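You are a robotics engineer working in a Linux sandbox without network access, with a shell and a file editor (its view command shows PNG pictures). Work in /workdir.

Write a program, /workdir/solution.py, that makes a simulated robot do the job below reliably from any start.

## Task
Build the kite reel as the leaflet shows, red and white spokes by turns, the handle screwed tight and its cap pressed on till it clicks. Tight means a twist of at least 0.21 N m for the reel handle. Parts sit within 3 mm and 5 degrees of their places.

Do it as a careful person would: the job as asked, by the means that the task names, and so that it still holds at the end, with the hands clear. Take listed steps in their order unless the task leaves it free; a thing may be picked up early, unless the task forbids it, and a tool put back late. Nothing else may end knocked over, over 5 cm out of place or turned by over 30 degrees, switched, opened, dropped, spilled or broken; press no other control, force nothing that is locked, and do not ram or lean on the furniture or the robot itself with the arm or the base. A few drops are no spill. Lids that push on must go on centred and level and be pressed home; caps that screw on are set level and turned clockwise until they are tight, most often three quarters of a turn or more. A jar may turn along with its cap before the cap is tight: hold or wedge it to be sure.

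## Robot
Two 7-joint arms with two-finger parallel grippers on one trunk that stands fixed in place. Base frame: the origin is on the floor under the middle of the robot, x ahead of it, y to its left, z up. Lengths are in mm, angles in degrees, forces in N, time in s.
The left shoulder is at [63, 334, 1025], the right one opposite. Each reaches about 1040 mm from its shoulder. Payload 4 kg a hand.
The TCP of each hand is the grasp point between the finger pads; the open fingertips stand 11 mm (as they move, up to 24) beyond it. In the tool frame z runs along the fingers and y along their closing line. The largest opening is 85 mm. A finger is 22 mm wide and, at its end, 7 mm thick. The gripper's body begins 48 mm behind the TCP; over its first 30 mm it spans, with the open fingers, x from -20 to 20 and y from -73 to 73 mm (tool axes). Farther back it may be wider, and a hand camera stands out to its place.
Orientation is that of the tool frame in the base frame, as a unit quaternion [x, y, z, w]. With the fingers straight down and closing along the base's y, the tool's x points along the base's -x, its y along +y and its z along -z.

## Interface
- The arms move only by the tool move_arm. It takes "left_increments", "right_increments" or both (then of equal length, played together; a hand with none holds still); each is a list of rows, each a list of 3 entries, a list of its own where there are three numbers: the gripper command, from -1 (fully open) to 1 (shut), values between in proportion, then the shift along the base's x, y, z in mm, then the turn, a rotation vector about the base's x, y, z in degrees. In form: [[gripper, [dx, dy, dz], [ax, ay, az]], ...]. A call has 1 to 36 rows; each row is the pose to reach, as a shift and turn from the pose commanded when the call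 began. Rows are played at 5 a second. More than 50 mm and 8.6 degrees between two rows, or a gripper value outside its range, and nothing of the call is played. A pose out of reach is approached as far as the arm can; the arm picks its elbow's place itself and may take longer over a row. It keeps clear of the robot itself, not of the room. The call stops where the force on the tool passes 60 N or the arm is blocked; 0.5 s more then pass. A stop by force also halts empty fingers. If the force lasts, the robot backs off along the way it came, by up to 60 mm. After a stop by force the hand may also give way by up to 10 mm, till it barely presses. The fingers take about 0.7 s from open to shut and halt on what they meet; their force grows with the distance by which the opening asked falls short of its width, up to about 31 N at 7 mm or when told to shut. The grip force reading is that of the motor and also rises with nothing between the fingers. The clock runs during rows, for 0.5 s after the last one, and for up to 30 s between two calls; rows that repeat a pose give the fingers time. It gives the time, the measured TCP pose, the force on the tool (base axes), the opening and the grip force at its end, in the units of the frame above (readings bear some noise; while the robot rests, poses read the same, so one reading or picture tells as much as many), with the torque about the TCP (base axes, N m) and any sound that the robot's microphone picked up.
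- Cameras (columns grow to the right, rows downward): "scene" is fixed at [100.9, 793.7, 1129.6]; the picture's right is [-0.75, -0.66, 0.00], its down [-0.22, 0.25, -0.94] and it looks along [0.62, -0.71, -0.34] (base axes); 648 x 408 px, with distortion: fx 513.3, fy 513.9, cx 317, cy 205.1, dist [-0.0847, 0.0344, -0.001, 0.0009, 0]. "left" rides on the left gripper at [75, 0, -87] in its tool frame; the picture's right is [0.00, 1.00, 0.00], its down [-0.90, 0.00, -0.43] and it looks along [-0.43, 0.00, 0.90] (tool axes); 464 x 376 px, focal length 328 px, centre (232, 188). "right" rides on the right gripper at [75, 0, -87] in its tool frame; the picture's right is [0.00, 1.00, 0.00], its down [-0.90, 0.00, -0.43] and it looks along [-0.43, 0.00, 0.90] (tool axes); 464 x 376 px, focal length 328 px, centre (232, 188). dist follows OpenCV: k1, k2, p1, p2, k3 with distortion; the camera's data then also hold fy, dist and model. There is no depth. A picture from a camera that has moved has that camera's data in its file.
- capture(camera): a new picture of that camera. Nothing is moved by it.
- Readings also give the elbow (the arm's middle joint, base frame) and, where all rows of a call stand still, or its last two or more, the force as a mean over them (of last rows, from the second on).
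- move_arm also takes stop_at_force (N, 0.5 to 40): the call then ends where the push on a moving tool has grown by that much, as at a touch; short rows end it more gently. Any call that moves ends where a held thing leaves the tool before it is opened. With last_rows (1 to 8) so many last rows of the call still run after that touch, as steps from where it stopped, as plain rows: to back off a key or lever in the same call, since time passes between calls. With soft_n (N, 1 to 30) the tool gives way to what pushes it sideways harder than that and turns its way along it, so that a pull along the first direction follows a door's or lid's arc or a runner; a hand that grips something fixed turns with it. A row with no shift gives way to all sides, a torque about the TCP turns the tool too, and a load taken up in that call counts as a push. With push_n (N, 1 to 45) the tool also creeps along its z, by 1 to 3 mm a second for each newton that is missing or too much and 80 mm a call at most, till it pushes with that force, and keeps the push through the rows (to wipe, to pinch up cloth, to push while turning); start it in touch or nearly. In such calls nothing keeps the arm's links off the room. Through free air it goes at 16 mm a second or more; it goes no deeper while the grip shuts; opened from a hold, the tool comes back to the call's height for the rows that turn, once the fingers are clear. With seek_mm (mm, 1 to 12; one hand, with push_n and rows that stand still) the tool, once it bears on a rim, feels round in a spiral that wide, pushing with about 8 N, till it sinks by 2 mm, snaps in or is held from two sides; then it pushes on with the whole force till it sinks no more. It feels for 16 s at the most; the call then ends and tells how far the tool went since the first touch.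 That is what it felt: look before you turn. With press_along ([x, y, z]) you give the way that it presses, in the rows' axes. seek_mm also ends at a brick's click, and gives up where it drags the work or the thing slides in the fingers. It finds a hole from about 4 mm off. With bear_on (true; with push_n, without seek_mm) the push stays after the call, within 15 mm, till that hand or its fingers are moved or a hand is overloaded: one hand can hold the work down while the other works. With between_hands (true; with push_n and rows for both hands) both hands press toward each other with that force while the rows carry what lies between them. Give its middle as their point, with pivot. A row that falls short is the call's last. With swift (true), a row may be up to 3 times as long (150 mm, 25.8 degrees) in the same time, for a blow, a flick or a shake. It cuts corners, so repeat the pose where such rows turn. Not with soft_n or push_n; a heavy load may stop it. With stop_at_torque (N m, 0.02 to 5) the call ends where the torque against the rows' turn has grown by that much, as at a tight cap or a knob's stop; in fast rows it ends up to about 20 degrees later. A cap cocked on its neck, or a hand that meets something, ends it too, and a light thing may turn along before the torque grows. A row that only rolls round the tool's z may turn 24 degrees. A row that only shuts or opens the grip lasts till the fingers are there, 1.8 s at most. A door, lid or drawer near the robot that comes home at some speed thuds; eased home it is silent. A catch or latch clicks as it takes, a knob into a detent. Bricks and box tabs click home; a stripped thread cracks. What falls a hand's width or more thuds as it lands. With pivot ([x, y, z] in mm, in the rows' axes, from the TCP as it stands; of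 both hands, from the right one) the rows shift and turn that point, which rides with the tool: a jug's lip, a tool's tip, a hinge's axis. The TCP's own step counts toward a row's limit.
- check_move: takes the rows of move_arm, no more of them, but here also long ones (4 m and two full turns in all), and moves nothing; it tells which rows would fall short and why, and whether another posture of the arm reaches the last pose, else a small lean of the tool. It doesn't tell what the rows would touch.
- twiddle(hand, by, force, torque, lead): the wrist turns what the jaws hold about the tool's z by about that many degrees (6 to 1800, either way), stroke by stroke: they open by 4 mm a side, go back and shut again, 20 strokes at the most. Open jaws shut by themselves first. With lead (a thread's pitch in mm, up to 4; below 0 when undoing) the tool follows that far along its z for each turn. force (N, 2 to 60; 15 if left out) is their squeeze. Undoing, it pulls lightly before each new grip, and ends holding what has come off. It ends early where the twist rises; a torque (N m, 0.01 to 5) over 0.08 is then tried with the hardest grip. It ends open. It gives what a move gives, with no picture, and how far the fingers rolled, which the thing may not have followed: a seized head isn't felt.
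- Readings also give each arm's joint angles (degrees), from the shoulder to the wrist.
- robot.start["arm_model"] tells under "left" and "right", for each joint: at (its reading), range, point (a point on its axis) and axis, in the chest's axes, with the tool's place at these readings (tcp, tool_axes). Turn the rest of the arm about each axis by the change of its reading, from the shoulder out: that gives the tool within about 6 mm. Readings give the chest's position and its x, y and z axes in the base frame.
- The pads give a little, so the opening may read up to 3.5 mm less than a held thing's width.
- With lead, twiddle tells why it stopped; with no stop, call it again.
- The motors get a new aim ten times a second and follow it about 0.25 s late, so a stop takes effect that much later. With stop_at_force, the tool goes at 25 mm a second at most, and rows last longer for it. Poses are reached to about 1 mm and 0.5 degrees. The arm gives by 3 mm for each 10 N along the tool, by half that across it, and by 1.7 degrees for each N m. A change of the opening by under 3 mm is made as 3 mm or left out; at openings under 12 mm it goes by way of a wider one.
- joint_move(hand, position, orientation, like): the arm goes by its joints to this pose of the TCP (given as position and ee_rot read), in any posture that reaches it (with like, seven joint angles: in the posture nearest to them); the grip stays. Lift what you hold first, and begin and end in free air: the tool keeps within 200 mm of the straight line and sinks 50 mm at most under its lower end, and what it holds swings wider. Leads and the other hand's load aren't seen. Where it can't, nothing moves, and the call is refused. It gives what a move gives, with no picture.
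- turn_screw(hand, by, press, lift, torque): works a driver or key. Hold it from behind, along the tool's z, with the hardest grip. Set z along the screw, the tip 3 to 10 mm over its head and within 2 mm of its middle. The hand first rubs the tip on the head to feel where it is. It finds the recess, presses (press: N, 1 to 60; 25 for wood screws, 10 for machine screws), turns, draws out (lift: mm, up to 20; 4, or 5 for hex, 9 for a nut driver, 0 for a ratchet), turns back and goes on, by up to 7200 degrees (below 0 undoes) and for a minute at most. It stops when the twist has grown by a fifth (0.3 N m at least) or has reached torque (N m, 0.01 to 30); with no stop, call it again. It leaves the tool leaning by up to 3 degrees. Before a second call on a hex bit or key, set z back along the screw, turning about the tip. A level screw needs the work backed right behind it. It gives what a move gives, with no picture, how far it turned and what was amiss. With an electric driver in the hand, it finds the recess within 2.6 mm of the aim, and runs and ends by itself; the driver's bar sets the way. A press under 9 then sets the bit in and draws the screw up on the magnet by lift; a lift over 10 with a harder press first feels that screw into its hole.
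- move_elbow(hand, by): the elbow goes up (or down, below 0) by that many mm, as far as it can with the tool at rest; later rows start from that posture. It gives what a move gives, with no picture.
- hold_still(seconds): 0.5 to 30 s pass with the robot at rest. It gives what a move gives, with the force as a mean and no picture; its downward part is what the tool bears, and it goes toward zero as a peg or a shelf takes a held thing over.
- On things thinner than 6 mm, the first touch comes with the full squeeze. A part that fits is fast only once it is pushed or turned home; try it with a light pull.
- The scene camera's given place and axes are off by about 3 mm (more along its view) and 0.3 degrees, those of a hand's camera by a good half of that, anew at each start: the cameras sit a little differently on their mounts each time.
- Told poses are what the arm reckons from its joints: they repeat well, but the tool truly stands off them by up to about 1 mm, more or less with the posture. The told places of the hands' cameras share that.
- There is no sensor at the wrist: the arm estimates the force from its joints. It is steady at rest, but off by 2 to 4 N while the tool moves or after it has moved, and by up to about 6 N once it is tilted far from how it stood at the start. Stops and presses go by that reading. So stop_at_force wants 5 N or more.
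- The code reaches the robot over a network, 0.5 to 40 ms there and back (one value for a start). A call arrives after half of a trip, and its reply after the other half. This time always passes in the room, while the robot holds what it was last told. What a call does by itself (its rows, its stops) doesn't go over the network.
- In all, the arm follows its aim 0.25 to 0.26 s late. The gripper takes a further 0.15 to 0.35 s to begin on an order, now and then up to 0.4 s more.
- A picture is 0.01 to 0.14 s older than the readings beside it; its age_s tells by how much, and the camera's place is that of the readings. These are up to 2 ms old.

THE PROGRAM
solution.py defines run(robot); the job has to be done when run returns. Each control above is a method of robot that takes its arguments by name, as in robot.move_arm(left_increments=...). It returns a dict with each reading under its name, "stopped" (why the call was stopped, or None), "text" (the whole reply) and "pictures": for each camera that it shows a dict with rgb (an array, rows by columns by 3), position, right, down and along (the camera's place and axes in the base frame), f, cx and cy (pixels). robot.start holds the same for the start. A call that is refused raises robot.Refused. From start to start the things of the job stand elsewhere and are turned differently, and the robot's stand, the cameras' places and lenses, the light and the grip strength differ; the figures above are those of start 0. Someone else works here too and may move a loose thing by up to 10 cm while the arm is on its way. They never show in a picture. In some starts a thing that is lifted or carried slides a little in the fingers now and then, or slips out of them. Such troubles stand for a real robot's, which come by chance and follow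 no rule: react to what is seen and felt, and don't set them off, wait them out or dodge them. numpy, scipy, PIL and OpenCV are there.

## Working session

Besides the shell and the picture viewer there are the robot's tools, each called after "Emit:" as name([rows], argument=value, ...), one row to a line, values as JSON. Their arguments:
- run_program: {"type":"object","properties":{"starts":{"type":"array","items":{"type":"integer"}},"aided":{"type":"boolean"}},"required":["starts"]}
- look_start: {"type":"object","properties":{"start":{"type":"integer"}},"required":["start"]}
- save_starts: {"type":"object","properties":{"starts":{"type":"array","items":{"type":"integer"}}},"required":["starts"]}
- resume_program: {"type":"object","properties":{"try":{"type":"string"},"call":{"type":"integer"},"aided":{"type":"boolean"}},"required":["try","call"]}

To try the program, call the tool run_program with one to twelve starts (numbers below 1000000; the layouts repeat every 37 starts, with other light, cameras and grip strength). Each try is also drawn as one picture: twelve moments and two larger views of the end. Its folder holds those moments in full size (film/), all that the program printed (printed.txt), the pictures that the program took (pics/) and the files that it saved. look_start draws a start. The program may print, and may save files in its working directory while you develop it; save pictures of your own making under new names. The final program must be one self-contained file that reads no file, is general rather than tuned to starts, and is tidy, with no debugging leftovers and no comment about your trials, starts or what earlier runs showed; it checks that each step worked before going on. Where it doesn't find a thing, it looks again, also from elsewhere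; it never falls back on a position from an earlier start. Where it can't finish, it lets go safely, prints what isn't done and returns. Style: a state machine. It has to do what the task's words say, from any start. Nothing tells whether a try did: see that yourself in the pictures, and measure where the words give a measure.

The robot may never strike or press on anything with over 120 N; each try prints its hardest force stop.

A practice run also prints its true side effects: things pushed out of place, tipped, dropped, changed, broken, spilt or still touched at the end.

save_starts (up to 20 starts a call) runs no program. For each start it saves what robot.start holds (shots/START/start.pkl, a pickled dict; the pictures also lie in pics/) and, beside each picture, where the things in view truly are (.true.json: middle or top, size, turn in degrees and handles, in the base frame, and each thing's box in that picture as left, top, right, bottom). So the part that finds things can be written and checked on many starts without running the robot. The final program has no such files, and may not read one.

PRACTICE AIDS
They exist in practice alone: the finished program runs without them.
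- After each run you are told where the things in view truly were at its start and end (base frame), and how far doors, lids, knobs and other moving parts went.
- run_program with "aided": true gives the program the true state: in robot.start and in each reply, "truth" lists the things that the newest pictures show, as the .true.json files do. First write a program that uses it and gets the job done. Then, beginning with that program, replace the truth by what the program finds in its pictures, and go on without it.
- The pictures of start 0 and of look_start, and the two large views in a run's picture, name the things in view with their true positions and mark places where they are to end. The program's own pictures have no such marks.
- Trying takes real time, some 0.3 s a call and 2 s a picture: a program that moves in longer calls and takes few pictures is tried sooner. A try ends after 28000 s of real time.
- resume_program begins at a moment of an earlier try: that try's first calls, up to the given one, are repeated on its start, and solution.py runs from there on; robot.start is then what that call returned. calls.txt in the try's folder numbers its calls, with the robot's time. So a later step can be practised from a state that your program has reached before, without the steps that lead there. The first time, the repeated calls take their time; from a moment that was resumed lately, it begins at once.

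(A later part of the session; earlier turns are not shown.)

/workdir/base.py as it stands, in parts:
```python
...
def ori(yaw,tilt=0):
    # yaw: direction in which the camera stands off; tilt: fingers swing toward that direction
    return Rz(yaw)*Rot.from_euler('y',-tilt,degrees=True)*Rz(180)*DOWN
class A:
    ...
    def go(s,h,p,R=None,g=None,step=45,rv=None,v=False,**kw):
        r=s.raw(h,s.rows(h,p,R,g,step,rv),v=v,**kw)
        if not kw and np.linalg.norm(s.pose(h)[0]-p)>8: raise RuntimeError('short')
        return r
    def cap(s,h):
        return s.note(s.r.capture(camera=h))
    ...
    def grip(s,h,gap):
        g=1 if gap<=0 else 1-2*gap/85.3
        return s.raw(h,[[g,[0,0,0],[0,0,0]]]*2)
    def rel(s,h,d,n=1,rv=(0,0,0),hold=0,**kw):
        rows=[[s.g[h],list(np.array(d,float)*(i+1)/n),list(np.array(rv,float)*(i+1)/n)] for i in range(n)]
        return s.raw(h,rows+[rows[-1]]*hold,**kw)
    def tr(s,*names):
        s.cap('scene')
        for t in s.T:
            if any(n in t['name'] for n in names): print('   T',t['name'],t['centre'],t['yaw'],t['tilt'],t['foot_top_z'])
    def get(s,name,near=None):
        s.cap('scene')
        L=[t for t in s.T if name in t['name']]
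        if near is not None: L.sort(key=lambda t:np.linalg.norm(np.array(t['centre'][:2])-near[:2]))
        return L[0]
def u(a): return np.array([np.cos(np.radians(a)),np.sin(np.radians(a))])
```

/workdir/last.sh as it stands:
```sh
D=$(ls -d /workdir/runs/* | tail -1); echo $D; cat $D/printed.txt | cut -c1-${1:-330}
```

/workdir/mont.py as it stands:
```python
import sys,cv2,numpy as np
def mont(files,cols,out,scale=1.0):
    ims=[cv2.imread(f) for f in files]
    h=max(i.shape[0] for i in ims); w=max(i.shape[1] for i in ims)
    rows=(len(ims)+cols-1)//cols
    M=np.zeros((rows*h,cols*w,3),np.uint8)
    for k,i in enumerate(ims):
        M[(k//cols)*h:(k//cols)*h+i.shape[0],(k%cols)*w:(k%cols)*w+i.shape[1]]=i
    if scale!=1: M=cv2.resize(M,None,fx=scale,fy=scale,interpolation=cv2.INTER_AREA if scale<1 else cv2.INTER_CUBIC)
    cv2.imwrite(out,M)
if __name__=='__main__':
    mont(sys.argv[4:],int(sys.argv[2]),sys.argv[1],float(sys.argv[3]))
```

```bash
cd /workdir; ./last.sh 200| head -9 | tail -5; tail -1 runs/009_start0/calls.txt; cat > exp.py <<'E'
def run(robot):
    a=A(robot); h='left'; O=ori(0); a.g[h]=1
    a.grip(h,65); a.rel(h,[0,0,70],2); a.cap(h)
    for name,z,op in (('bearing',769,50),('collar',770,40)):
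        p=np.array(a.get(name)['centre'][:2])
        a.go(h,[*p,930],O); a.grip(h,op); a.go(h,[*p,800],O);  a.go(h,[*p,z],O); a.grip(h,0); a.cap(h)
        a.go(h,[*p,930],O); a.cap(h)
        c=np.array(a.get('axle')['centre'][:2])
        a.go(h,[*c,930],O); a.go(h,[*c,915],O); a.cap(h)
        a.rel(h,[0,0,-55],25,stop_at_force=10); a.cap(h); a.tr(name,'axle')
        a.grip(h,op); a.rel(h,[0,0,60],2); a.cap(h); a.tr(name)
    a.go(h,[550,400,1000],O)
    h='right'; a.g[h]=1-2*65/85.3
    a.go(h,[560,-283,900],O); a.cap(h)
    p=np.array(a.get('handle')['centre'][:2])
    a.tr('handle')
E
cat base.py exp.py > solution.py
```

```text
205.3 right [622.9, -39.4, 849.9] F [0.8, 0.2, 0.4] T [-0.23, 0.04, 0.05] gap 65.1 0.0
206.3 right [623.7, -39.7, 794.7] F [-0.2, -0.4, 0.7] T [0.02, 0.0, 0.16] gap 65.1 0.1
209.2 right [622.9, -40.0, 773.1] F [-2.1, -0.6, 5.7] T [-0.21, -0.06, -0.01] gap 65.5 0.7
209.9 right [622.8, -40.0, 774.9] F [-0.6, 0.1, 0.8] T [-0.17, -0.05, 0.01] gap 65.1 0.1
211.9 right [623.8, -39.4, 777.8] F [-0.6, -0.2, 3.8] T [0.27, -0.16, 0.16] gap 42.4 30.3
157 244.2 s capture
```

Emit:
resume_program(try="009_start0", call=157, aided=true)

```text
start 0: the program ran to its end; ended at 285 s after 48 calls; force stops 0; side effects: none; picture: runs/010_start0/film.png
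truly, at the start (base frame, mm): reel disc with axle middle [633.0, 148.0, 813.0], turned 1.0 degrees; reel hub middle [524.0, 453.0, 776.0], turned 42.0 degrees; drilled reel disc middle [623.0, -40.0, 757.0], turned -88.0 degrees; ball bearing middle [532.0, 353.0, 748.0], turned 68.0 degrees; brass collar middle [568.0, 435.0, 750.0], turned -90.0 degrees; red spoke middle [653.0, 495.0, 787.0], turned -90.0 degrees; white spoke middle [653.0, 447.0, 787.0], turned -90.0 degrees; red spoke middle [653.0, 303.0, 787.0], turned -90.0 degrees; white spoke middle [653.0, 399.0, 787.0], turned -90.0 degrees; red spoke middle [653.0, 351.0, 787.0], turned -90.0 degrees; white spoke middle [653.0, 255.0, 787.0], turned -90.0 degrees; reel handle middle [581.0, -283.0, 760.0], turned 90.0 degrees; handle cap middle [548.0, -234.0, 752.0], turned -179.0 degrees; reel parts board middle [688.0, 120.0, 745.0], turned -90.0 degrees
truly, at the end (base frame, mm): reel disc with axle middle [632.0, 146.0, 813.0], turned -2.0 degrees; reel hub middle [633.0, 147.0, 791.0], turned 45.0 degrees; drilled reel disc middle [632.0, 146.0, 837.0], turned -62.0 degrees; ball bearing middle [594.0, 323.0, 748.0], turned 70.0 degrees; brass collar middle [632.0, 146.0, 853.0], turned -90.0 degrees; red spoke middle [694.0, 144.0, 791.0], turned -80.0 degrees; white spoke middle [665.0, 199.0, 791.0], turned -31.0 degrees; red spoke middle [603.0, 201.0, 791.0], turned 30.0 degrees; white spoke middle [570.0, 148.0, 791.0], turned -92.0 degrees; red spoke middle [600.0, 93.0, 791.0], turned -32.0 degrees; white spoke middle [661.0, 92.0, 791.0], turned -137.0 degrees; reel handle middle [577.0, -283.0, 760.0], turned 171.0 degrees; handle cap middle [548.0, -234.0, 752.0], turned -179.0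 degrees; reel parts board middle [688.0, 120.0, 745.0], turned -90.0 degrees
gap 0.0 24.5
254.9 left [532.1, 353.0, 930.9] F [1.0, 0.0, 1.1] T [0.01, 0.06, -0.02] gap 0.0 24.5
256.6 left [633.1, 146.0, 929.0] F [0.7, -0.9, -0.5] T [0.01, 0.27, 0.11] gap 0.0 25.3
257.4 left [630.9, 146.4, 914.9] F [0.4, 0.4, -0.1] T [-0.02, -0.03, 0.15] gap 0.0 25.1
259.8 left [630.9, 146.1, 905.0] F [0.8, -1.2, 0.9] T [0.4, 0.32, 0.1] gap 0.0 24.7 stopped in row 9 (left hand): the force on the tool changed by as much as was asked; the commanded pose now lies on the row's line, as far along as the tool got
   T reel disc with axle [632.0, 146.0, 813.0] -2.0 0 [744.0, 881.0]
   T ball bearing [594.0, 323.0, 748.0] 70.0 0 [744.0, 753.0]
261.5 left [631.2, 145.8, 904.5] F [1.0, -1.0, -0.5] T [0.2, 0.21, 0.15] gap 50.0 0.1
262.4 left [631.1, 145.9, 965.2] F [0.9, -1.8, -0.5] T [0.39, 0.14, 0.04] gap 50.0 0.0
   T ball bearing [594.0, 323.0, 748.0] 70.0 0 [744.0, 753.0]
264.5 left [568.1, 435.3, 930.0] F [-0.6, -0.8, 0.5] T [0.24, -0.26, 0.03] gap 50.0 0.0
265.6 left [568.1, 435.5, 930.1] F [0.4, -0.5, 0.7] T [0.17, -0.11, 0.09] gap 39.9 0.0
266.7 left [568.0, 434.6, 800.3] F [1.6, 0.4, 1.3] T [-0.04, 0.27, 0.11] gap 39.9 0.1
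267.4 left [567.8, 435.8, 769.2] F [1.4, -1.0, 1.2] T [0.18, 0.01, 0.02] gap 39.9 0.0
269.0 left [568.2, 434.8, 769.0] F [1.8, -1.1, -1.2] T [0.12, 0.42, 0.08] gap 20.4 31.1
270.5 left [567.4, 434.4, 930.7] F [0.4, -0.3, 1.0] T [0.04, 0.22, -0.13] gap 20.4 30.6
272.5 left [632.3, 147.0, 929.0] F [0.2, -0.8, 0.4] T [0.22, 0.07, 0.07] gap 20.4 30.9
273.3 left [632.4, 145.4, 915.3] F [0.1, -0.2, 0.7] T [0.01, 0.19, 0.02] gap 20.4 31.4
278.4 left [632.6, 145.7, 873.9] F [0.0, -0.5, 2.0] T [0.21, 0.08, 0.07] gap 20.4 30.9 stopped in row 23 (left hand): the force on the tool changed by as much as was asked; the commanded pose now lies on the row's line, as far along as the tool got
   T reel disc with axle [632.0, 146.0, 813.0] -2.0 0 [744.0, 881.0]
   T brass collar [632.0, 146.0, 855.0] -90.0 0 [849.0, 861.0]
279.8 left [632.6, 145.7, 873.8] F [0.2, -0.7, 1.0] T [0.19, 0.01, 0.08] gap 39.7 0.0
280.8 left [632.2, 145.9, 933.8] F [1.1, -0.2, 0.6] T [0.23, 0.09, 0.01] gap 39.7 0.1
   T brass collar [632.0, 146.0, 853.0] -90.0 0 [847.0, 859.0]
283.5 left [550.5, 399.3, 999.7] F [0.7, -0.3, 1.2] T [0.14, 0.24, 0.03] gap 39.7 0.0
285.1 right [559.6, -284.2, 900.6] F [0.2, -0.1, -0.3] T [0.08, 0.1, -0.03] gap 64.9 0.0
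   T reel handle [577.0, -283.0, 760.0] 171.0 91 [740.0, 780.0]
   T handle cap [548.0, -234.0, 752.0] -179.0 0 [744.0, 761.0]
```

```bash
cd /workdir; ./last.sh 150 | head -20; D=$(ls -d runs/* | tail -1);  python3 mont.py v/m1.png 5 .75 $(ls runs/009_start0/pics/*left.png | tail -n 6) $(ls $D/pics/*left.png | tail -n 11) $(ls $D/pics/*right.png | tail -n 1)
```

```text
/workdir/runs/010_start0
245.5 left [632.3, 145.8, 862.9] F [1.9, -0.6, 0.5] T [0.08, 0.35, 0.15] gap 64.9 0.2
246.4 left [632.0, 146.3, 932.9] F [0.5, -0.5, -0.5] T [0.31, -0.01, 0.11] gap 64.9 0.0
248.2 left [531.7, 352.9, 930.2] F [1.2, 0.4, -0.2] T [0.18, 0.13, 0.06] gap 64.9 0.1
249.7 left [532.2, 352.9, 930.4] F [1.6, -1.1, 1.4] T [0.2, 0.25, 0.09] gap 50.0 0.0
250.8 left [532.5, 352.4, 799.5] F [0.6, -0.8, 0.2] T [-0.06, 0.0, 0.01] gap 50.0 0.1
251.7 left [531.4, 353.3, 768.7] F [1.7, -0.2, 0.4] T [-0.02, 0.27, 0.22] gap 50.0 0.0
253.4 left [531.3, 353.5, 768.8] F [0.6, -0.2, -0.3] T [0.11, 0.04, 0.03] gap 0.0 24.5
254.9 left [532.1, 353.0, 930.9] F [1.0, 0.0, 1.1] T [0.01, 0.06, -0.02] gap 0.0 24.5
256.6 left [633.1, 146.0, 929.0] F [0.7, -0.9, -0.5] T [0.01, 0.27, 0.11] gap 0.0 25.3
257.4 left [630.9, 146.4, 914.9] F [0.4, 0.4, -0.1] T [-0.02, -0.03, 0.15] gap 0.0 25.1
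259.8 left [630.9, 146.1, 905.0] F [0.8, -1.2, 0.9] T [0.4, 0.32, 0.1] gap 0.0 24.7 stopped in row 9 (left hand): the force on the tool changed by as 
   T reel disc with axle [632.0, 146.0, 813.0] -2.0 0 [744.0, 881.0]
   T ball bearing [594.0, 323.0, 748.0] 70.0 0 [744.0, 753.0]
261.5 left [631.2, 145.8, 904.5] F [1.0, -1.0, -0.5] T [0.2, 0.21, 0.15] gap 50.0 0.1
262.4 left [631.1, 145.9, 965.2] F [0.9, -1.8, -0.5] T [0.39, 0.14, 0.04] gap 50.0 0.0
   T ball bearing [594.0, 323.0, 748.0] 70.0 0 [744.0, 753.0]
264.5 left [568.1, 435.3, 930.0] F [-0.6, -0.8, 0.5] T [0.24, -0.26, 0.03] gap 50.0 0.0
265.6 left [568.1, 435.5, 930.1] F [0.4, -0.5, 0.7] T [0.17, -0.11, 0.09] gap 39.9 0.0
266.7 left [568.0, 434.6, 800.3] F [1.6, 0.4, 1.3] T [-0.04, 0.27, 0.11] gap 39.9 0.1
```

View /workdir/v/m1.png

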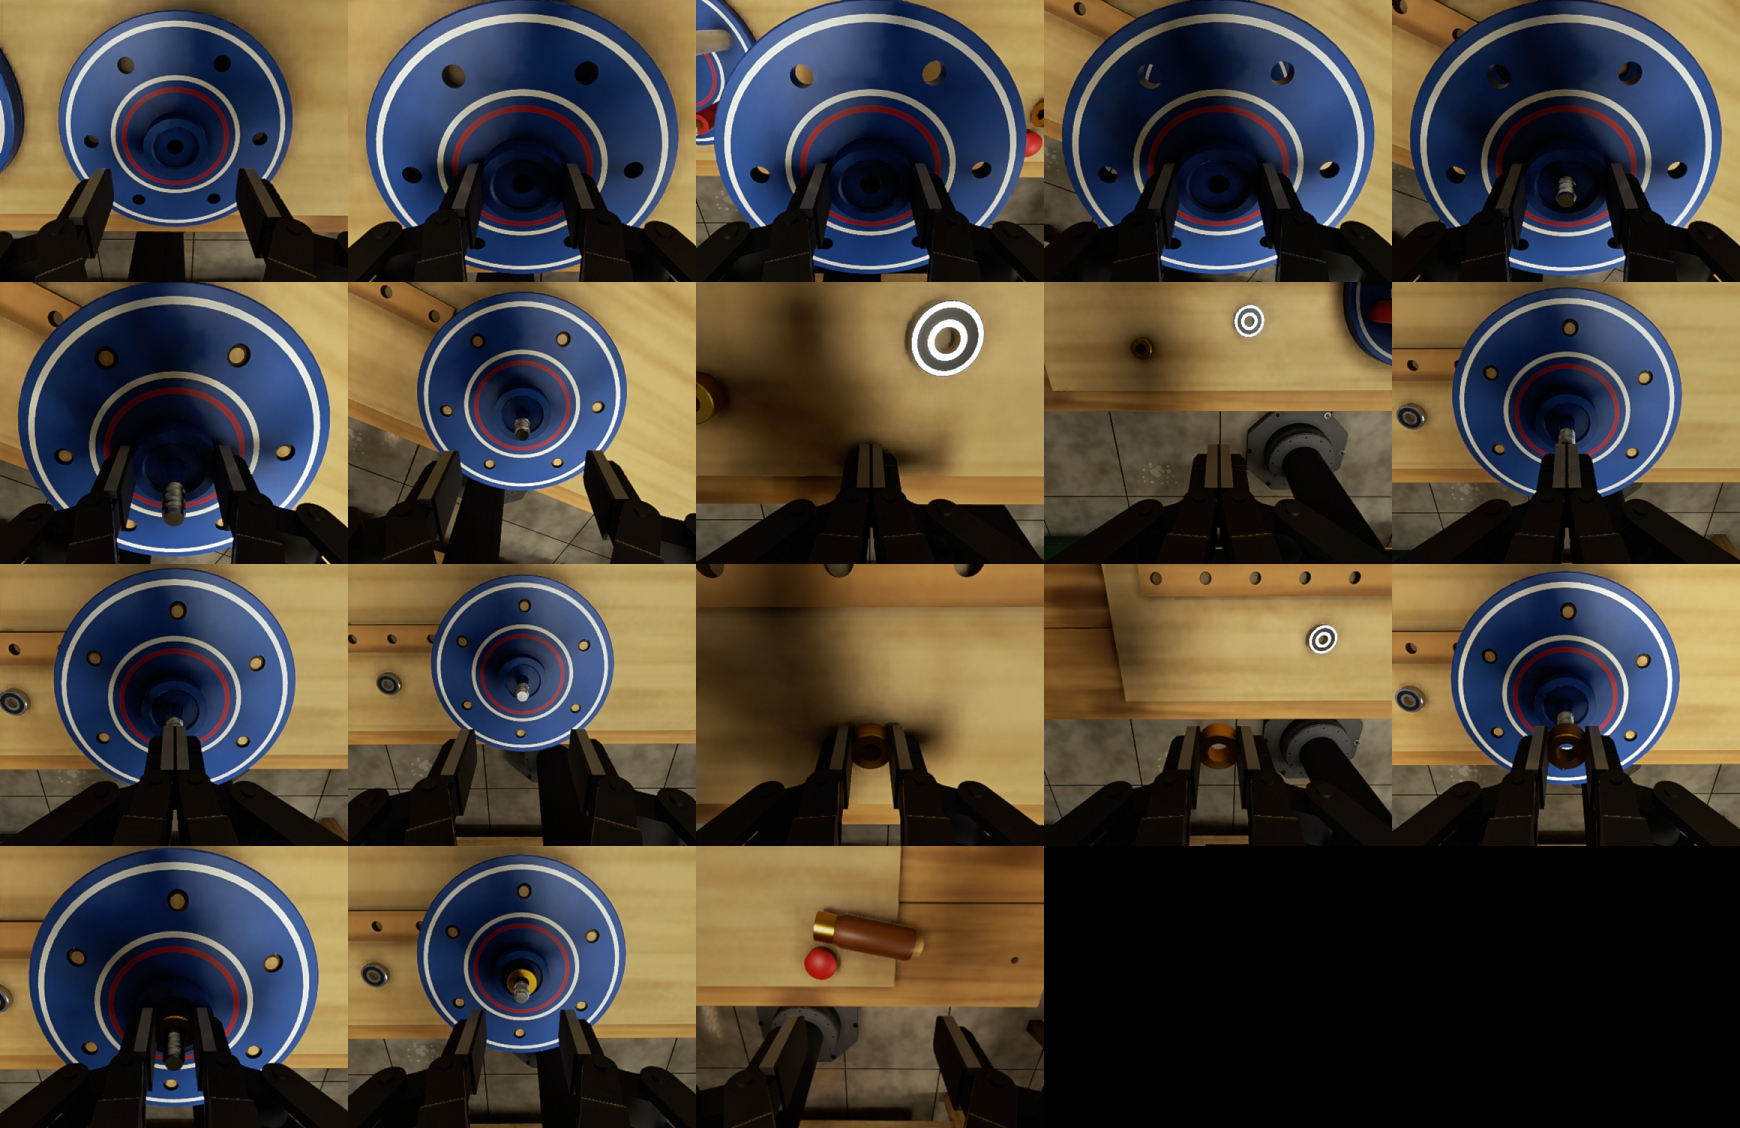

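```bash
cd /workdir; cat > exp.py <<'E'
def run(robot):
    a=A(robot); h='left'; O=ori(0); a.g[h]=1
    a.grip(h,65); a.rel(h,[0,0,70],2)
    for name,z,op in (('bearing',769,50),('collar',770,40)):
        p=np.array(a.get(name)['centre'][:2])
        a.go(h,[*p,930],O); a.grip(h,op); print(a.get(name)['centre']); a.go(h,[*p,850],O); print(a.get(name)['centre']); a.go(h,[*p,800],O)
        p=np.array(a.get(name)['centre'][:2]); print(p); a.go(h,[*p,800],O);  a.go(h,[*p,z],O); a.grip(h,0); a.cap(h)
        a.go(h,[*p,930],O); a.cap(h)
        c=np.array(a.get('axle')['centre'][:2])
        a.go(h,[*c,930],O); a.go(h,[*c,915],O); a.cap(h)
        a.rel(h,[0,0,-55],25,stop_at_force=12); a.cap(h); a.tr(name,'axle')
        a.grip(h,op); a.rel(h,[0,0,60],2); a.cap(h); a.tr(name)
    a.go(h,[550,400,1000],O)
    h='right'; a.g[h]=1-2*65/85.3
    R=ori(-102,-15)
    a.go(h,[560,-283,900],R,v=True); a.cap(h)
    p=np.array(a.get('handle')['centre'][:2])+u(-102)*15
    a.grip(h,50)
    a.go(h,[*p,820],R); a.cap(h); a.go(h,[*p,772],R,v=True); a.grip(h,0); a.cap(h)
    a.go(h,[*p,900],R); a.cap(h); a.tr('handle')
    a.go(h,[600,-150,900],ori(20,-15),v=True)
    a.go(h,[600,-60,900],ori(20,75),v=True); a.cap(h); a.tr('handle')
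    a.go(h,[600,-60,830],ori(20,75),v=True)
    a.rel(h,[0,0,-40],20,stop_at_force=6,v=True); a.cap(h); a.tr('handle')
    a.grip(h,60); a.tr('handle')
    a.rel(h,[*(-u(20)*50),50],2,v=True); a.cap(h); a.tr('handle')
    a.go(h,[550,-300,900],ori(0),v=True)
E
cat base.py exp.py > solution.py
```

```text
(no output)
```

Emit:
resume_program(try="009_start0", call=157, aided=true)

```text
start 0: the program ran to its end; ended at 316 s after 79 calls; force stops 0; side effects: none; picture: runs/011_start0/film.png
truly, at the start (base frame, mm): reel disc with axle middle [633.0, 148.0, 813.0], turned 1.0 degrees; reel hub middle [524.0, 453.0, 776.0], turned 42.0 degrees; drilled reel disc middle [623.0, -40.0, 757.0], turned -88.0 degrees; ball bearing middle [532.0, 353.0, 748.0], turned 68.0 degrees; brass collar middle [568.0, 435.0, 750.0], turned -90.0 degrees; red spoke middle [653.0, 495.0, 787.0], turned -90.0 degrees; white spoke middle [653.0, 447.0, 787.0], turned -90.0 degrees; red spoke middle [653.0, 303.0, 787.0], turned -90.0 degrees; white spoke middle [653.0, 399.0, 787.0], turned -90.0 degrees; red spoke middle [653.0, 351.0, 787.0], turned -90.0 degrees; white spoke middle [653.0, 255.0, 787.0], turned -90.0 degrees; reel handle middle [581.0, -283.0, 760.0], turned 90.0 degrees; handle cap middle [548.0, -234.0, 752.0], turned -179.0 degrees; reel parts board middle [688.0, 120.0, 745.0], turned -90.0 degrees
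truly, at the end (base frame, mm): reel disc with axle middle [632.0, 146.0, 813.0], turned -2.0 degrees; reel hub middle [633.0, 147.0, 791.0], turned 45.0 degrees; drilled reel disc middle [632.0, 146.0, 837.0], turned -62.0 degrees; ball bearing middle [607.0, 331.0, 748.0], turned 57.0 degrees; brass collar middle [632.0, 146.0, 853.0], turned -90.0 degrees; red spoke middle [694.0, 144.0, 791.0], turned -80.0 degrees; white spoke middle [665.0, 199.0, 791.0], turned -31.0 degrees; red spoke middle [603.0, 201.0, 791.0], turned 30.0 degrees; white spoke middle [570.0, 148.0, 791.0], turned -92.0 degrees; red spoke middle [600.0, 93.0, 791.0], turned -32.0 degrees; white spoke middle [661.0, 92.0, 791.0], turned -137.0 degrees; reel handle middle [612.0, -55.0, 793.0], turned -146.0 degrees; handle cap middle [548.0, -234.0, 752.0], turned -179.0 degrees; reel parts board middle [688.0, 120.0, 745.0], turned -90.0 degrees
5, 873.8] F [0.5, -1.8, 1.0] T [0.37, 0.24, 0.14] gap 39.7 0.1
285.3 left [632.4, 145.0, 933.9] F [1.6, -0.8, 0.5] T [0.3, 0.31, 0.11] gap 39.7 0.0
   T brass collar [632.0, 146.0, 853.0] -90.0 0 [847.0, 859.0]
288.1 left [550.8, 399.7, 999.7] F [0.7, 0.0, 0.7] T [-0.04, 0.22, 0.04] gap 39.7 0.0
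291.9 right [559.7, -283.4, 899.9] F [-0.2, 1.9, -0.4] T [-0.35, 0.03, 0.15] gap 64.9 0.0 [1.9, 32.7, 8.8, 92.4, -23.8, 56.1, -82.9]
293.5 right [559.7, -283.3, 900.0] F [-0.2, 1.8, -0.4] T [-0.33, 0.03, 0.19] gap 50.0 0.0
294.4 right [574.2, -297.7, 820.5] F [0.3, 0.1, 2.1] T [-0.09, 0.09, 0.08] gap 50.0 0.1
295.4 right [573.7, -298.0, 771.6] F [-0.2, 0.4, 1.1] T [-0.07, 0.05, 0.09] gap 50.0 0.0 [-2.0, 46.0, 5.4, 95.6, -29.5, 40.6, -73.6]
297.2 right [573.5, -297.7, 771.9] F [-0.3, 0.5, 0.8] T [-0.01, 0.05, 0.06] gap 30.9 30.2
298.3 right [573.4, -298.5, 899.9] F [-0.4, 0.3, 0.2] T [-0.14, 0.02, 0.05] gap 30.9 29.9
   T reel handle [577.0, -283.0, 887.0] 168.0 90 [867.0, 907.0]
   T handle cap [548.0, -234.0, 752.0] -179.0 0 [744.0, 761.0]
302.2 right [600.9, -149.2, 900.8] F [-1.0, 1.1, -0.4] T [-0.15, -0.07, 0.21] gap 30.9 30.6 [14.4, 55.4, -11.8, 47.4, 9.0, 92.9, -3.1]
305.9 right [599.5, -60.3, 899.7] F [-1.5, -0.9, 1.9] T [-0.18, 0.27, -0.1] gap 30.9 30.9 [57.8, 55.5, 34.5, 133.5, -7.3, -72.8, -29.4]
   T reel handle [611.0, -56.0, 884.0] -145.0 1 [834.0, 933.0]
   T handle cap [548.0, -234.0, 752.0] -179.0 0 [744.0, 761.0]
306.9 right [600.4, -60.5, 828.9] F [-1.0, -0.3, 1.6] T [-0.14, 0.21, -0.07] gap 30.9 30.9 [56.8, 68.0, 30.6, 129.9, -14.0, -79.7, -31.7]
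310.1 right [600.2, -59.5, 809.1] F [-1.9, -1.1, 1.5] T [-0.09, -0.01, -0.14] gap 30.9 30.4 [56.4, 71.1, 29.2, 128.4, -15.6, -81.0, -31.9] stopped in row 14 (right hand): the force on the tool changed by as much as was asked; the commanded pose now lies on the row's line, as far along as the tool got
   T reel handle [612.0, -55.0, 794.0] -146.0 0 [744.0, 843.0]
311.9 right [600.1, -59.4, 809.1] F [-1.8, -1.1, 1.6] T [-0.09, -0.01, -0.12] gap 60.1 0.0
   T reel handle [612.0, -55.0, 793.0] -146.0 0 [744.0, 843.0]
312.9 right [552.8, -77.4, 859.1] F [-1.4, -0.5, 3.0] T [-0.21, 0.2, -0.11] gap 60.1 0.1 [58.7, 64.3, 29.8, 140.1, -14.7, -85.9, -32.0]
   T reel handle [612.0, -55.0, 793.0] -146.0 0 [744.0, 843.0]
   T handle cap [548.0, -234.0, 752.0] -179.0 0 [744.0, 761.0]
316.2 right [549.7, -300.0, 900.9] F [-1.2, 1.3, 0.5] T [-0.13, -0.06, -0.14] gap 60.1 0.1 [-8.3, 33.8, -18.1, 90.0, 11.5, 57.8, -12.9]
```

```bash
cd /workdir; ./last.sh 150 | head -44 | grep -v "gap [45][09]"; D=$(ls -d runs/* | tail -1); tail -1 $D/calls.txt; python3 mont.py v/m1.png 4 .75 $(ls $D/pics/*right.png | tail -n 7) $(ls $D/pics/*scene.png | tail -n 3 | head -1)
```

```text
/workdir/runs/011_start0
245.5 left [632.3, 145.8, 862.9] F [1.9, -0.6, 0.5] T [0.08, 0.35, 0.15] gap 64.9 0.2
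246.4 left [632.0, 146.3, 932.9] F [0.5, -0.5, -0.5] T [0.31, -0.01, 0.11] gap 64.9 0.0
248.2 left [531.9, 352.4, 929.9] F [1.3, -0.4, 0.3] T [0.27, 0.15, -0.04] gap 64.9 0.1
[532.0, 353.0, 748.0]
[532.0, 353.0, 748.0]
[577. 331.]
254.9 left [576.2, 331.6, 769.2] F [0.3, 0.0, 0.6] T [0.08, -0.04, 0.08] gap 0.0 25.0
256.3 left [577.2, 330.8, 930.5] F [0.6, 0.0, 0.0] T [-0.06, 0.09, 0.08] gap 0.0 24.5
257.9 left [632.3, 146.2, 929.1] F [1.7, -0.7, 0.8] T [0.13, 0.44, -0.16] gap 0.0 24.6
258.8 left [632.0, 145.5, 914.9] F [2.1, -1.0, -0.8] T [0.31, 0.35, -0.01] gap 0.0 25.2
261.2 left [631.2, 145.7, 905.1] F [0.6, -0.6, 0.9] T [0.33, 0.17, -0.05] gap 0.0 25.0 stopped in row 10 (left hand): the force on the tool changed by
   T reel disc with axle [632.0, 146.0, 813.0] -2.0 0 [744.0, 881.0]
   T ball bearing [607.0, 331.0, 748.0] 57.0 0 [744.0, 753.0]
   T ball bearing [607.0, 331.0, 748.0] 57.0 0 [744.0, 753.0]
267.3 left [567.5, 435.4, 930.2] F [1.3, -1.4, 1.2] T [0.32, 0.27, 0.0] gap 39.9 0.0
[568.0, 435.0, 750.0]
268.3 left [569.1, 435.0, 850.2] F [1.3, 0.4, 1.4] T [0.0, 0.2, 0.05] gap 39.9 0.1
[568.0, 435.0, 750.0]
269.2 left [567.5, 434.4, 800.0] F [0.8, 0.4, 1.0] T [-0.01, 0.11, 0.2] gap 39.9 0.0
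[568. 435.]
270.0 left [567.4, 435.5, 799.2] F [0.4, -0.4, -0.1] T [0.14, 0.1, 0.09] gap 39.9 0.1
270.7 left [568.7, 434.9, 770.1] F [0.7, -0.4, 1.3] T [0.13, 0.19, 0.14] gap 39.9 0.1
272.2 left [568.3, 434.5, 770.8] F [1.9, 0.4, 1.1] T [0.14, 0.26, 0.06] gap 20.4 31.2
273.6 left [567.2, 435.0, 929.8] F [1.2, -0.2, -0.2] T [0.11, 0.25, 0.14] gap 20.4 31.0
276.3 left [632.3, 147.3, 930.4] F [0.2, -0.5, 0.5] T [0.25, 0.23, 0.11] gap 20.4 30.4
277.8 left [632.7, 145.9, 914.7] F [1.1, -1.5, 0.6] T [0.14, 0.21, 0.23] gap 20.4 30.6
283.0 left [632.4, 145.5, 873.9] F [0.1, -1.5, 1.8] T [0.32, 0.11, 0.14] gap 20.4 31.3 stopped in row 23 (left hand): the force on the tool changed by
   T reel disc with axle [632.0, 146.0, 813.0] -2.0 0 [744.0, 881.0]
   T brass collar [632.0, 146.0, 853.0] -90.0 0 [847.0, 859.0]
284.4 left [632.3, 145.5, 873.8] F [0.5, -1.8, 1.0] T [0.37, 0.24, 0.14] gap 39.7 0.1
285.3 left [632.4, 145.0, 933.9] F [1.6, -0.8, 0.5] T [0.3, 0.31, 0.11] gap 39.7 0.0
   T brass collar [632.0, 146.0, 853.0] -90.0 0 [847.0, 859.0]
288.1 left [550.8, 399.7, 999.7] F [0.7, 0.0, 0.7] T [-0.04, 0.22, 0.04] gap 39.7 0.0
291.9 right [559.7, -283.4, 899.9] F [-0.2, 1.9, -0.4] T [-0.35, 0.03, 0.15] gap 64.9 0.0 [1.9, 32.7, 8.8, 92.4, -23.8, 56.1, -82.9]
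236 316.2 s move_arm
```

View /workdir/v/m1.png

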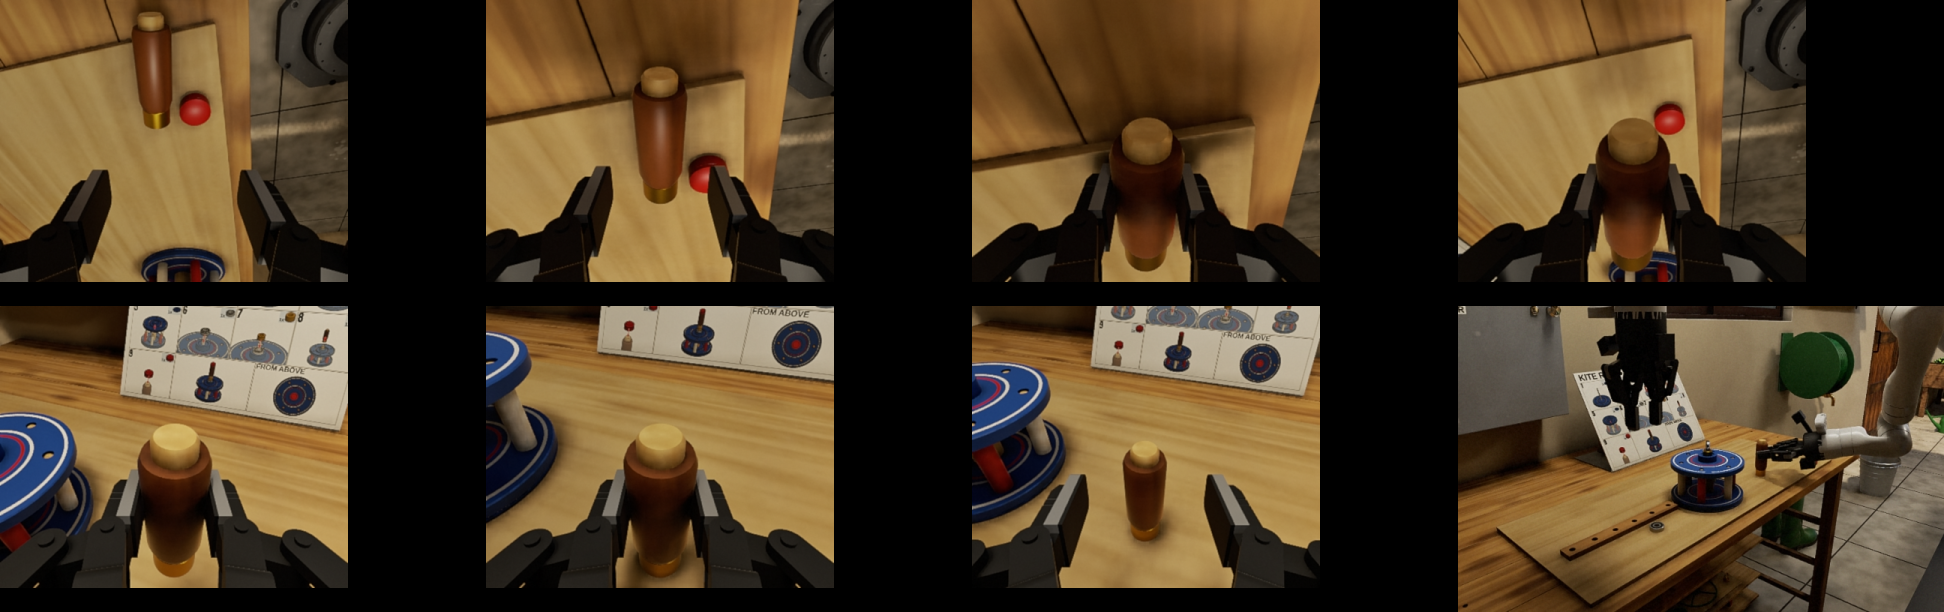

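```bash
cd /workdir; cat > exp.py <<'E'
def run(robot):
    a=A(robot); h='left'; O=ori(0); a.g[h]=1
    a.grip(h,65); a.rel(h,[0,0,70],2)
    for name,z,op in (('bearing',769,50),('collar',770,40)):
        p=np.array(a.get(name)['centre'][:2])
        a.go(h,[*p,930],O); a.grip(h,op)
        for i in range(4):
            a.go(h,[*p,800],O); a.go(h,[*p,z],O)
            q=np.array(a.get(name)['centre'][:2]); print(q)
            if np.linalg.norm(p-q)<3: break
            a.go(h,[*p,850],O); p=np.array(a.get(name)['centre'][:2]);a.go(h,[*p,850],O)
        a.grip(h,0); a.cap(h)
        a.go(h,[*p,930],O); a.cap(h)
        c=np.array(a.get('axle')['centre'][:2])
        a.go(h,[*c,930],O); a.go(h,[*c,915],O); a.cap(h)
        a.rel(h,[0,0,-55],25,stop_at_force=12); a.cap(h); a.tr(name,'axle')
        a.grip(h,op); a.rel(h,[0,0,60],2); a.cap(h); a.tr(name)
    a.go(h,[550,400,1000],O)
    h='right'; a.g[h]=1-2*65/85.3
    R=ori(-102,-15)
    a.go(h,[560,-283,900],R,v=True)
    p=np.array(a.get('handle')['centre'][:2])+u(-102)*15
    a.grip(h,50)
    a.go(h,[*p,820],R); a.go(h,[*p,772],R,v=True); a.grip(h,0)
    a.go(h,[*p,900],R)
    a.go(h,[600,-150,900],ori(20,-15),v=True)
    a.go(h,[580,-40,900],ori(20,75),v=True)
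    a.go(h,[580,-40,830],ori(20,75),v=True)
    a.rel(h,[0,0,-40],20,stop_at_force=6,v=True)
    a.grip(h,60)
    a.rel(h,[*(-u(20)*40),70],2,v=True)
    a.go(h,[550,-300,900],ori(0),v=True)
    h='left'
    p=np.array(a.get('handle')['centre'][:2])
    a.go(h,[600,100,1000],O); a.go(h,[*p,900],O); a.grip(h,55); a.cap(h); a.go(h,[*p,828],O); a.grip(h,0); a.cap(h)
    a.go(h,[*p,900],O); a.go(h,[*p*.5+c*.5+[0,-20],990],O); a.go(h,[*c,985],O,v=True); a.cap(h)
    a.rel(h,[0,0,-40],25,stop_at_force=8); a.cap(h); a.tr('handle','axle')
E
cat base.py exp.py > solution.py
```

```text
(no output)
```

Emit:
resume_program(try="009_start0", call=157, aided=true)

```text
start 0: the program crashed; ended at 327 s after 68 calls; force stops 0; side effects: none; picture: runs/012_start0/film.png
truly, at the start (base frame, mm): reel disc with axle middle [633.0, 148.0, 813.0], turned 1.0 degrees; reel hub middle [524.0, 453.0, 776.0], turned 42.0 degrees; drilled reel disc middle [623.0, -40.0, 757.0], turned -88.0 degrees; ball bearing middle [532.0, 353.0, 748.0], turned 68.0 degrees; brass collar middle [568.0, 435.0, 750.0], turned -90.0 degrees; red spoke middle [653.0, 495.0, 787.0], turned -90.0 degrees; white spoke middle [653.0, 447.0, 787.0], turned -90.0 degrees; red spoke middle [653.0, 303.0, 787.0], turned -90.0 degrees; white spoke middle [653.0, 399.0, 787.0], turned -90.0 degrees; red spoke middle [653.0, 351.0, 787.0], turned -90.0 degrees; white spoke middle [653.0, 255.0, 787.0], turned -90.0 degrees; reel handle middle [581.0, -283.0, 760.0], turned 90.0 degrees; handle cap middle [548.0, -234.0, 752.0], turned -179.0 degrees; reel parts board middle [688.0, 120.0, 745.0], turned -90.0 degrees
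truly, at the end (base frame, mm): reel disc with axle middle [632.0, 146.0, 813.0], turned -2.0 degrees; reel hub middle [633.0, 147.0, 791.0], turned 45.0 degrees; drilled reel disc middle [632.0, 146.0, 837.0], turned -62.0 degrees; ball bearing middle [633.0, 146.0, 851.0], turned 62.0 degrees; brass collar middle [632.0, 146.0, 862.0], turned -90.0 degrees; red spoke middle [694.0, 144.0, 791.0], turned -80.0 degrees; white spoke middle [665.0, 199.0, 791.0], turned -31.0 degrees; red spoke middle [603.0, 201.0, 791.0], turned 30.0 degrees; white spoke middle [570.0, 148.0, 791.0], turned -92.0 degrees; red spoke middle [600.0, 93.0, 791.0], turned -32.0 degrees; white spoke middle [661.0, 92.0, 791.0], turned -137.0 degrees; reel handle middle [576.0, -287.0, 760.0], turned 166.0 degrees; handle cap middle [548.0, -234.0, 752.0], turned -179.0 degrees; reel parts board middle [688.0, 120.0, 745.0], turned -90.0 degrees
2 right [559.1, -283.3, 900.4] F [-0.2, 0.3, 1.4] T [-0.12, 0.04, 0.05] gap 50.0 0.0
298.2 right [574.7, -298.2, 820.3] F [-0.6, 1.2, 2.2] T [-0.29, 0.01, 0.03] gap 50.0 0.0
299.1 right [574.1, -297.7, 771.9] F [-1.6, 0.2, 1.4] T [-0.05, -0.08, 0.08] gap 50.0 0.0 [-2.0, 46.1, 5.4, 95.5, -29.5, 40.7, -73.7]
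300.6 right [573.7, -297.6, 771.8] F [-1.7, 0.4, 1.3] T [-0.05, -0.03, 0.08] gap 30.9 30.7
302.0 right [573.8, -297.6, 899.7] F [-0.2, 1.7, 1.1] T [-0.3, 0.0, 0.11] gap 0.0 24.7 heard: thud stopped in row 3 (right hand): the held thing left the tool; the commanded pose is now the measured one
305.7 right [600.0, -149.4, 899.5] F [-1.0, -0.5, 0.1] T [0.04, -0.08, 0.03] gap 0.0 24.8 [14.3, 55.4, -12.0, 47.7, 9.2, 92.7, -3.3]
309.4 right [579.4, -40.4, 901.1] F [-0.9, -0.8, 1.4] T [-0.12, -0.02, -0.13] gap 0.0 24.5 [64.6, 56.1, 36.9, 134.5, -11.1, -70.6, -31.3]
310.6 right [580.4, -40.1, 829.2] F [-0.7, -0.7, 4.1] T [-0.21, 0.56, 0.02] gap 0.0 25.4 [63.6, 69.0, 32.7, 130.8, -17.9, -77.2, -35.1]
315.2 right [580.2, -40.5, 789.3] F [-0.8, -0.6, 3.0] T [-0.2, 0.28, -0.07] gap 0.0 25.2 [62.8, 75.2, 30.2, 127.7, -21.2, -79.8, -35.9]
316.9 right [580.6, -40.2, 789.0] F [-0.9, -0.3, 2.6] T [-0.25, 0.24, -0.16] gap 60.1 0.1
318.0 right [542.9, -53.5, 859.8] F [-1.1, 0.2, 3.1] T [-0.34, 0.27, -0.09] gap 60.5 0.0 [65.4, 64.5, 32.0, 139.1, -18.3, -81.1, -34.5]
322.0 right [550.3, -300.0, 899.3] F [-0.1, 0.8, 0.8] T [-0.14, -0.05, 0.16] gap 60.1 0.0 [-3.9, 33.3, -11.3, 90.0, 7.4, 57.3, -9.8]
323.9 left [600.2, 100.5, 999.2] F [0.4, -0.3, -0.3] T [0.22, 0.1, 0.03] gap 39.7 0.0
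326.6 left [583.5, -138.5, 938.1] F [0.2, -0.1, 0.1] T [0.07, 0.02, -0.01] gap 39.7 0.1 left hand out of reach, approached as far as the arm can: row 6 (row 6: joint 4 at its end (1 is at the shoulder); short by 20.0 mm and 0.0 degrees)
Traceback (most recent call last):
  File "solution.py", line 101, in run
    a.go(h,[600,100,1000],O); a.go(h,[*p,900],O); a.grip(h,55); a.cap(h); a.go(h,[*p,828],O); a.grip(h,0); a.cap(h)
                              ~~~~^^^^^^^^^^^^^^
  File "solution.py", line 34, in go
    if not kw and np.linalg.norm(s.pose(h)[0]-p)>8: raise RuntimeError('short')
                                                    ^^^^^^^^^^^^^^^^^^^^^^^^^^^
RuntimeError: short
```

```bash
cd /workdir; ./last.sh 150 | grep -A3 "stopped\|^\[" | head -32; D=$(ls -d runs/* | tail -1); tail -1 $D/calls.txt
```

```text
[594. 323.]
254.3 left [531.6, 353.9, 851.0] F [1.4, 0.1, 0.0] T [0.08, 0.37, 0.04] gap 50.0 0.1
255.3 left [594.2, 321.9, 848.7] F [0.5, -0.4, 1.3] T [0.1, 0.23, 0.24] gap 50.0 0.0
256.4 left [593.8, 323.7, 800.8] F [1.4, -0.8, 0.4] T [0.16, 0.06, 0.17] gap 50.0 0.1
--
[594. 323.]
258.6 left [594.0, 322.1, 768.8] F [1.0, -0.4, 1.1] T [0.09, 0.16, 0.01] gap 29.2 31.0
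260.0 left [594.2, 323.7, 930.5] F [1.7, -0.2, -0.7] T [0.1, 0.29, -0.09] gap 29.2 31.0
261.7 left [631.6, 146.0, 929.3] F [0.8, -0.7, -0.3] T [0.25, 0.13, 0.08] gap 29.2 30.5
--
267.7 left [632.4, 146.0, 873.5] F [0.3, -0.5, 1.0] T [0.13, -0.02, 0.14] gap 29.2 30.6 stopped in row 24 (left hand): the force on the tool changed b
   T reel disc with axle [632.0, 146.0, 813.0] -2.0 0 [744.0, 881.0]
   T ball bearing [632.0, 146.0, 853.0] 64.0 0 [848.0, 858.0]
269.3 left [632.4, 146.0, 873.5] F [0.8, -0.7, 0.3] T [0.15, -0.01, 0.15] gap 50.4 0.1
--
[568. 435.]
278.6 left [569.3, 435.4, 770.1] F [0.5, -1.3, 1.3] T [0.22, 0.0, 0.25] gap 20.4 30.7
280.1 left [566.9, 435.3, 930.5] F [1.0, -0.3, 0.2] T [0.17, 0.23, 0.07] gap 20.4 30.8
282.4 left [632.2, 145.6, 928.9] F [1.5, -0.3, -0.6] T [0.1, 0.24, 0.07] gap 20.4 31.0
--
287.8 left [632.8, 146.0, 882.3] F [0.2, 0.1, 1.4] T [0.06, 0.06, 0.02] gap 20.4 30.4 stopped in row 20 (left hand): the force on the tool changed by 
   T reel disc with axle [632.0, 146.0, 813.0] -2.0 0 [744.0, 881.0]
   T brass collar [632.0, 146.0, 862.0] -90.0 0 [856.0, 868.0]
289.1 left [632.8, 146.0, 882.3] F [0.4, -0.1, 0.7] T [0.06, 0.07, 0.05] gap 39.7 0.0
--
302.0 right [573.8, -297.6, 899.7] F [-0.2, 1.7, 1.1] T [-0.3, 0.0, 0.11] gap 0.0 24.7 heard: thud stopped in row 3 (right hand): the held thing left 
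305.7 right [600.0, -149.4, 899.5] F [-1.0, -0.5, 0.1] T [0.04, -0.08, 0.03] gap 0.0 24.8 [14.3, 55.4, -12.0, 47.7, 9.2, 92.7, -3.3]
309.4 right [579.4, -40.4, 901.1] F [-0.9, -0.8, 1.4] T [-0.12, -0.02, -0.13] gap 0.0 24.5 [64.6, 56.1, 36.9, 134.5, -11.1, -70.6, -31.3]
310.6 right [580.4, -40.1, 829.2] F [-0.7, -0.7, 4.1] T [-0.21, 0.56, 0.02] gap 0.0 25.4 [63.6, 69.0, 32.7, 130.8, -17.9, -77.2, -35.1]
225 326.6 s move_arm
```

```bash
cd /workdir; grep " 302.0 " runs/012_start0/calls.txt; cat > exp.py <<'E'
def run(robot):
    a=A(robot); h='right'; O=ori(0); a.g[h]=1; a.g['left']=0
    R=ori(-102,-15); a.cap(h)
    p=np.array(a.get('handle')['centre'][:2])+u(-102)*15
    a.grip(h,50)
    a.go(h,[*p,820],R); a.cap(h); a.go(h,[*p,772],R,v=True); a.grip(h,0)
    a.go(h,[*p,900],R)
    a.go(h,[600,-150,900],ori(20,-15),v=True)
    a.go(h,[580,-40,900],ori(20,75),v=True)
    a.go(h,[580,-40,830],ori(20,75),v=True)
    a.rel(h,[0,0,-40],20,stop_at_force=6,v=True)
    a.grip(h,60)
    a.rel(h,[*(-u(20)*40),70],2,v=True)
    a.go(h,[550,-300,900],ori(0),v=True)
    h='left'
    p=np.array(a.get('handle')['centre'][:2]); c=np.array(a.get('axle')['centre'][:2])
    a.go(h,[600,100,1000],O); a.go(h,[*p,900],O); a.grip(h,55); a.cap(h); a.go(h,[*p,828],O); a.grip(h,0); a.cap(h)
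    a.go(h,[*p,900],O); a.go(h,[*p*.5+c*.5+[0,-20],990],O); a.go(h,[*c,985],O,v=True); a.cap(h)
    a.rel(h,[0,0,-40],25,stop_at_force=8); a.cap(h); a.tr('handle','axle')
E
cat base.py exp.py > solution.py
```

```text
215 302.0 s move_arm
```

Emit:
resume_program(try="012_start0", call=215, aided=true)

```text
start 0: the program ran to its end; ended at 339 s after 31 calls; force stops 0; side effects: none; picture: runs/013_start0/film.png
truly, at the start (base frame, mm): reel disc with axle middle [633.0, 148.0, 813.0], turned 1.0 degrees; reel hub middle [524.0, 453.0, 776.0], turned 42.0 degrees; drilled reel disc middle [623.0, -40.0, 757.0], turned -88.0 degrees; ball bearing middle [532.0, 353.0, 748.0], turned 68.0 degrees; brass collar middle [568.0, 435.0, 750.0], turned -90.0 degrees; red spoke middle [653.0, 495.0, 787.0], turned -90.0 degrees; white spoke middle [653.0, 447.0, 787.0], turned -90.0 degrees; red spoke middle [653.0, 303.0, 787.0], turned -90.0 degrees; white spoke middle [653.0, 399.0, 787.0], turned -90.0 degrees; red spoke middle [653.0, 351.0, 787.0], turned -90.0 degrees; white spoke middle [653.0, 255.0, 787.0], turned -90.0 degrees; reel handle middle [581.0, -283.0, 760.0], turned 90.0 degrees; handle cap middle [548.0, -234.0, 752.0], turned -179.0 degrees; reel parts board middle [688.0, 120.0, 745.0], turned -90.0 degrees
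truly, at the end (base frame, mm): reel disc with axle middle [632.0, 146.0, 813.0], turned -2.0 degrees; reel hub middle [633.0, 147.0, 791.0], turned 45.0 degrees; drilled reel disc middle [632.0, 146.0, 837.0], turned -62.0 degrees; ball bearing middle [633.0, 146.0, 851.0], turned 60.0 degrees; brass collar middle [632.0, 146.0, 862.0], turned -90.0 degrees; red spoke middle [694.0, 144.0, 791.0], turned -80.0 degrees; white spoke middle [665.0, 199.0, 791.0], turned -31.0 degrees; red spoke middle [603.0, 201.0, 791.0], turned 30.0 degrees; white spoke middle [570.0, 148.0, 791.0], turned -92.0 degrees; red spoke middle [600.0, 93.0, 791.0], turned -32.0 degrees; white spoke middle [661.0, 92.0, 791.0], turned -137.0 degrees; reel handle middle [642.0, -18.0, 760.0], turned -70.0 degrees; handle cap middle [548.0, -234.0, 752.0], turned -179.0 degrees; reel parts board middle [688.0, 120.0, 745.0], turned -90.0 degrees
] gap 50.0 0.1
302.3 right [558.6, -327.4, 820.1] F [-0.9, 1.6, 1.1] T [-0.24, 0.06, 0.07] gap 50.4 0.2
303.2 right [559.0, -327.9, 772.0] F [-0.2, 1.4, 1.9] T [-0.26, 0.08, 0.08] gap 50.4 0.0 [-5.5, 45.1, 5.8, 97.9, -30.3, 40.5, -68.7]
304.6 right [559.0, -327.8, 771.9] F [-0.9, 1.6, 2.0] T [-0.23, 0.07, 0.08] gap 31.3 31.2
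305.8 right [558.9, -328.3, 900.7] F [-1.2, 0.2, -0.1] T [-0.07, -0.09, -0.07] gap 30.9 30.6
309.7 right [600.3, -148.9, 900.0] F [-1.7, -0.3, 0.0] T [0.13, -0.27, 0.07] gap 30.9 30.9 [14.9, 55.2, -10.2, 47.9, 7.9, 92.4, -2.6]
313.3 right [579.8, -40.3, 899.8] F [-0.9, -0.2, 2.4] T [-0.19, 0.3, -0.25] gap 30.9 30.8 [63.4, 55.6, 34.8, 134.3, -12.1, -71.0, -29.4]
314.2 right [580.5, -39.8, 829.6] F [-0.5, -0.6, 2.3] T [-0.11, 0.31, -0.08] gap 30.9 30.8 [61.4, 67.9, 30.1, 130.8, -17.7, -78.3, -32.2]
317.1 right [580.6, -40.1, 812.3] F [-1.2, -0.2, 3.5] T [-0.17, 0.41, -0.24] gap 30.9 30.9 [60.9, 70.6, 29.0, 129.6, -18.8, -79.5, -32.5] stopped in row 12 (right hand): the force on the tool changed by as much as was asked; the commanded pose now lies on the row's line, as far along as the tool got
318.6 right [580.6, -40.1, 812.3] F [-1.2, -0.1, 3.2] T [-0.18, 0.42, -0.22] gap 60.1 0.1
319.5 right [542.1, -54.2, 882.4] F [0.1, -0.4, 3.2] T [-0.21, 0.42, -0.01] gap 60.1 0.1 [63.7, 59.2, 30.9, 140.4, -16.3, -79.8, -30.5]
322.8 right [550.4, -300.2, 900.0] F [-1.7, 0.5, 1.0] T [-0.21, -0.19, 0.05] gap 60.1 0.0 [-5.0, 33.5, -12.6, 89.7, 7.5, 57.7, -9.5]
324.8 left [600.1, 99.9, 999.6] F [-0.3, -1.1, 1.1] T [0.12, 0.03, 0.02] gap 42.4 0.1
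326.1 left [642.3, -17.6, 900.7] F [0.5, -0.5, 1.4] T [0.14, 0.03, -0.09] gap 42.4 0.1
327.4 left [641.4, -17.8, 900.3] F [0.7, -0.1, 0.3] T [0.11, 0.05, 0.05] gap 54.4 0.0
328.4 left [642.8, -17.9, 828.3] F [0.1, -1.1, 1.4] T [0.1, 0.0, 0.2] gap 54.4 0.1
330.1 left [642.6, -17.8, 828.0] F [-0.2, -1.1, 0.8] T [0.16, -0.13, 0.14] gap 0.0 22.8
331.0 left [641.5, -18.3, 900.6] F [1.3, 0.0, -0.7] T [0.1, 0.24, 0.14] gap 0.0 22.5
332.2 left [637.1, 44.1, 989.4] F [1.3, -0.6, -0.2] T [0.17, 0.18, 0.08] gap 0.0 22.7
333.3 left [631.7, 146.6, 985.0] F [0.7, -0.9, 2.2] T [0.29, 0.06, 0.08] gap 0.0 23.0 [16.0, 43.4, -3.8, 53.3, 2.5, 83.4, -19.0]
338.8 left [632.2, 145.9, 944.8] F [1.4, -1.5, 0.2] T [0.29, 0.23, 0.02] gap 0.0 23.0
   T reel disc with axle [632.0, 146.0, 813.0] -2.0 0 [744.0, 881.0]
   T reel handle [642.0, -18.0, 760.0] -70.0 90 [737.0, 783.0]
   T handle cap [548.0, -234.0, 752.0] -179.0 0 [744.0, 761.0]
```

```bash
cd /workdir; D=$(ls -d runs/* | tail -1); tail -1 $D/calls.txt
```

```text
246 338.9 s capture
```

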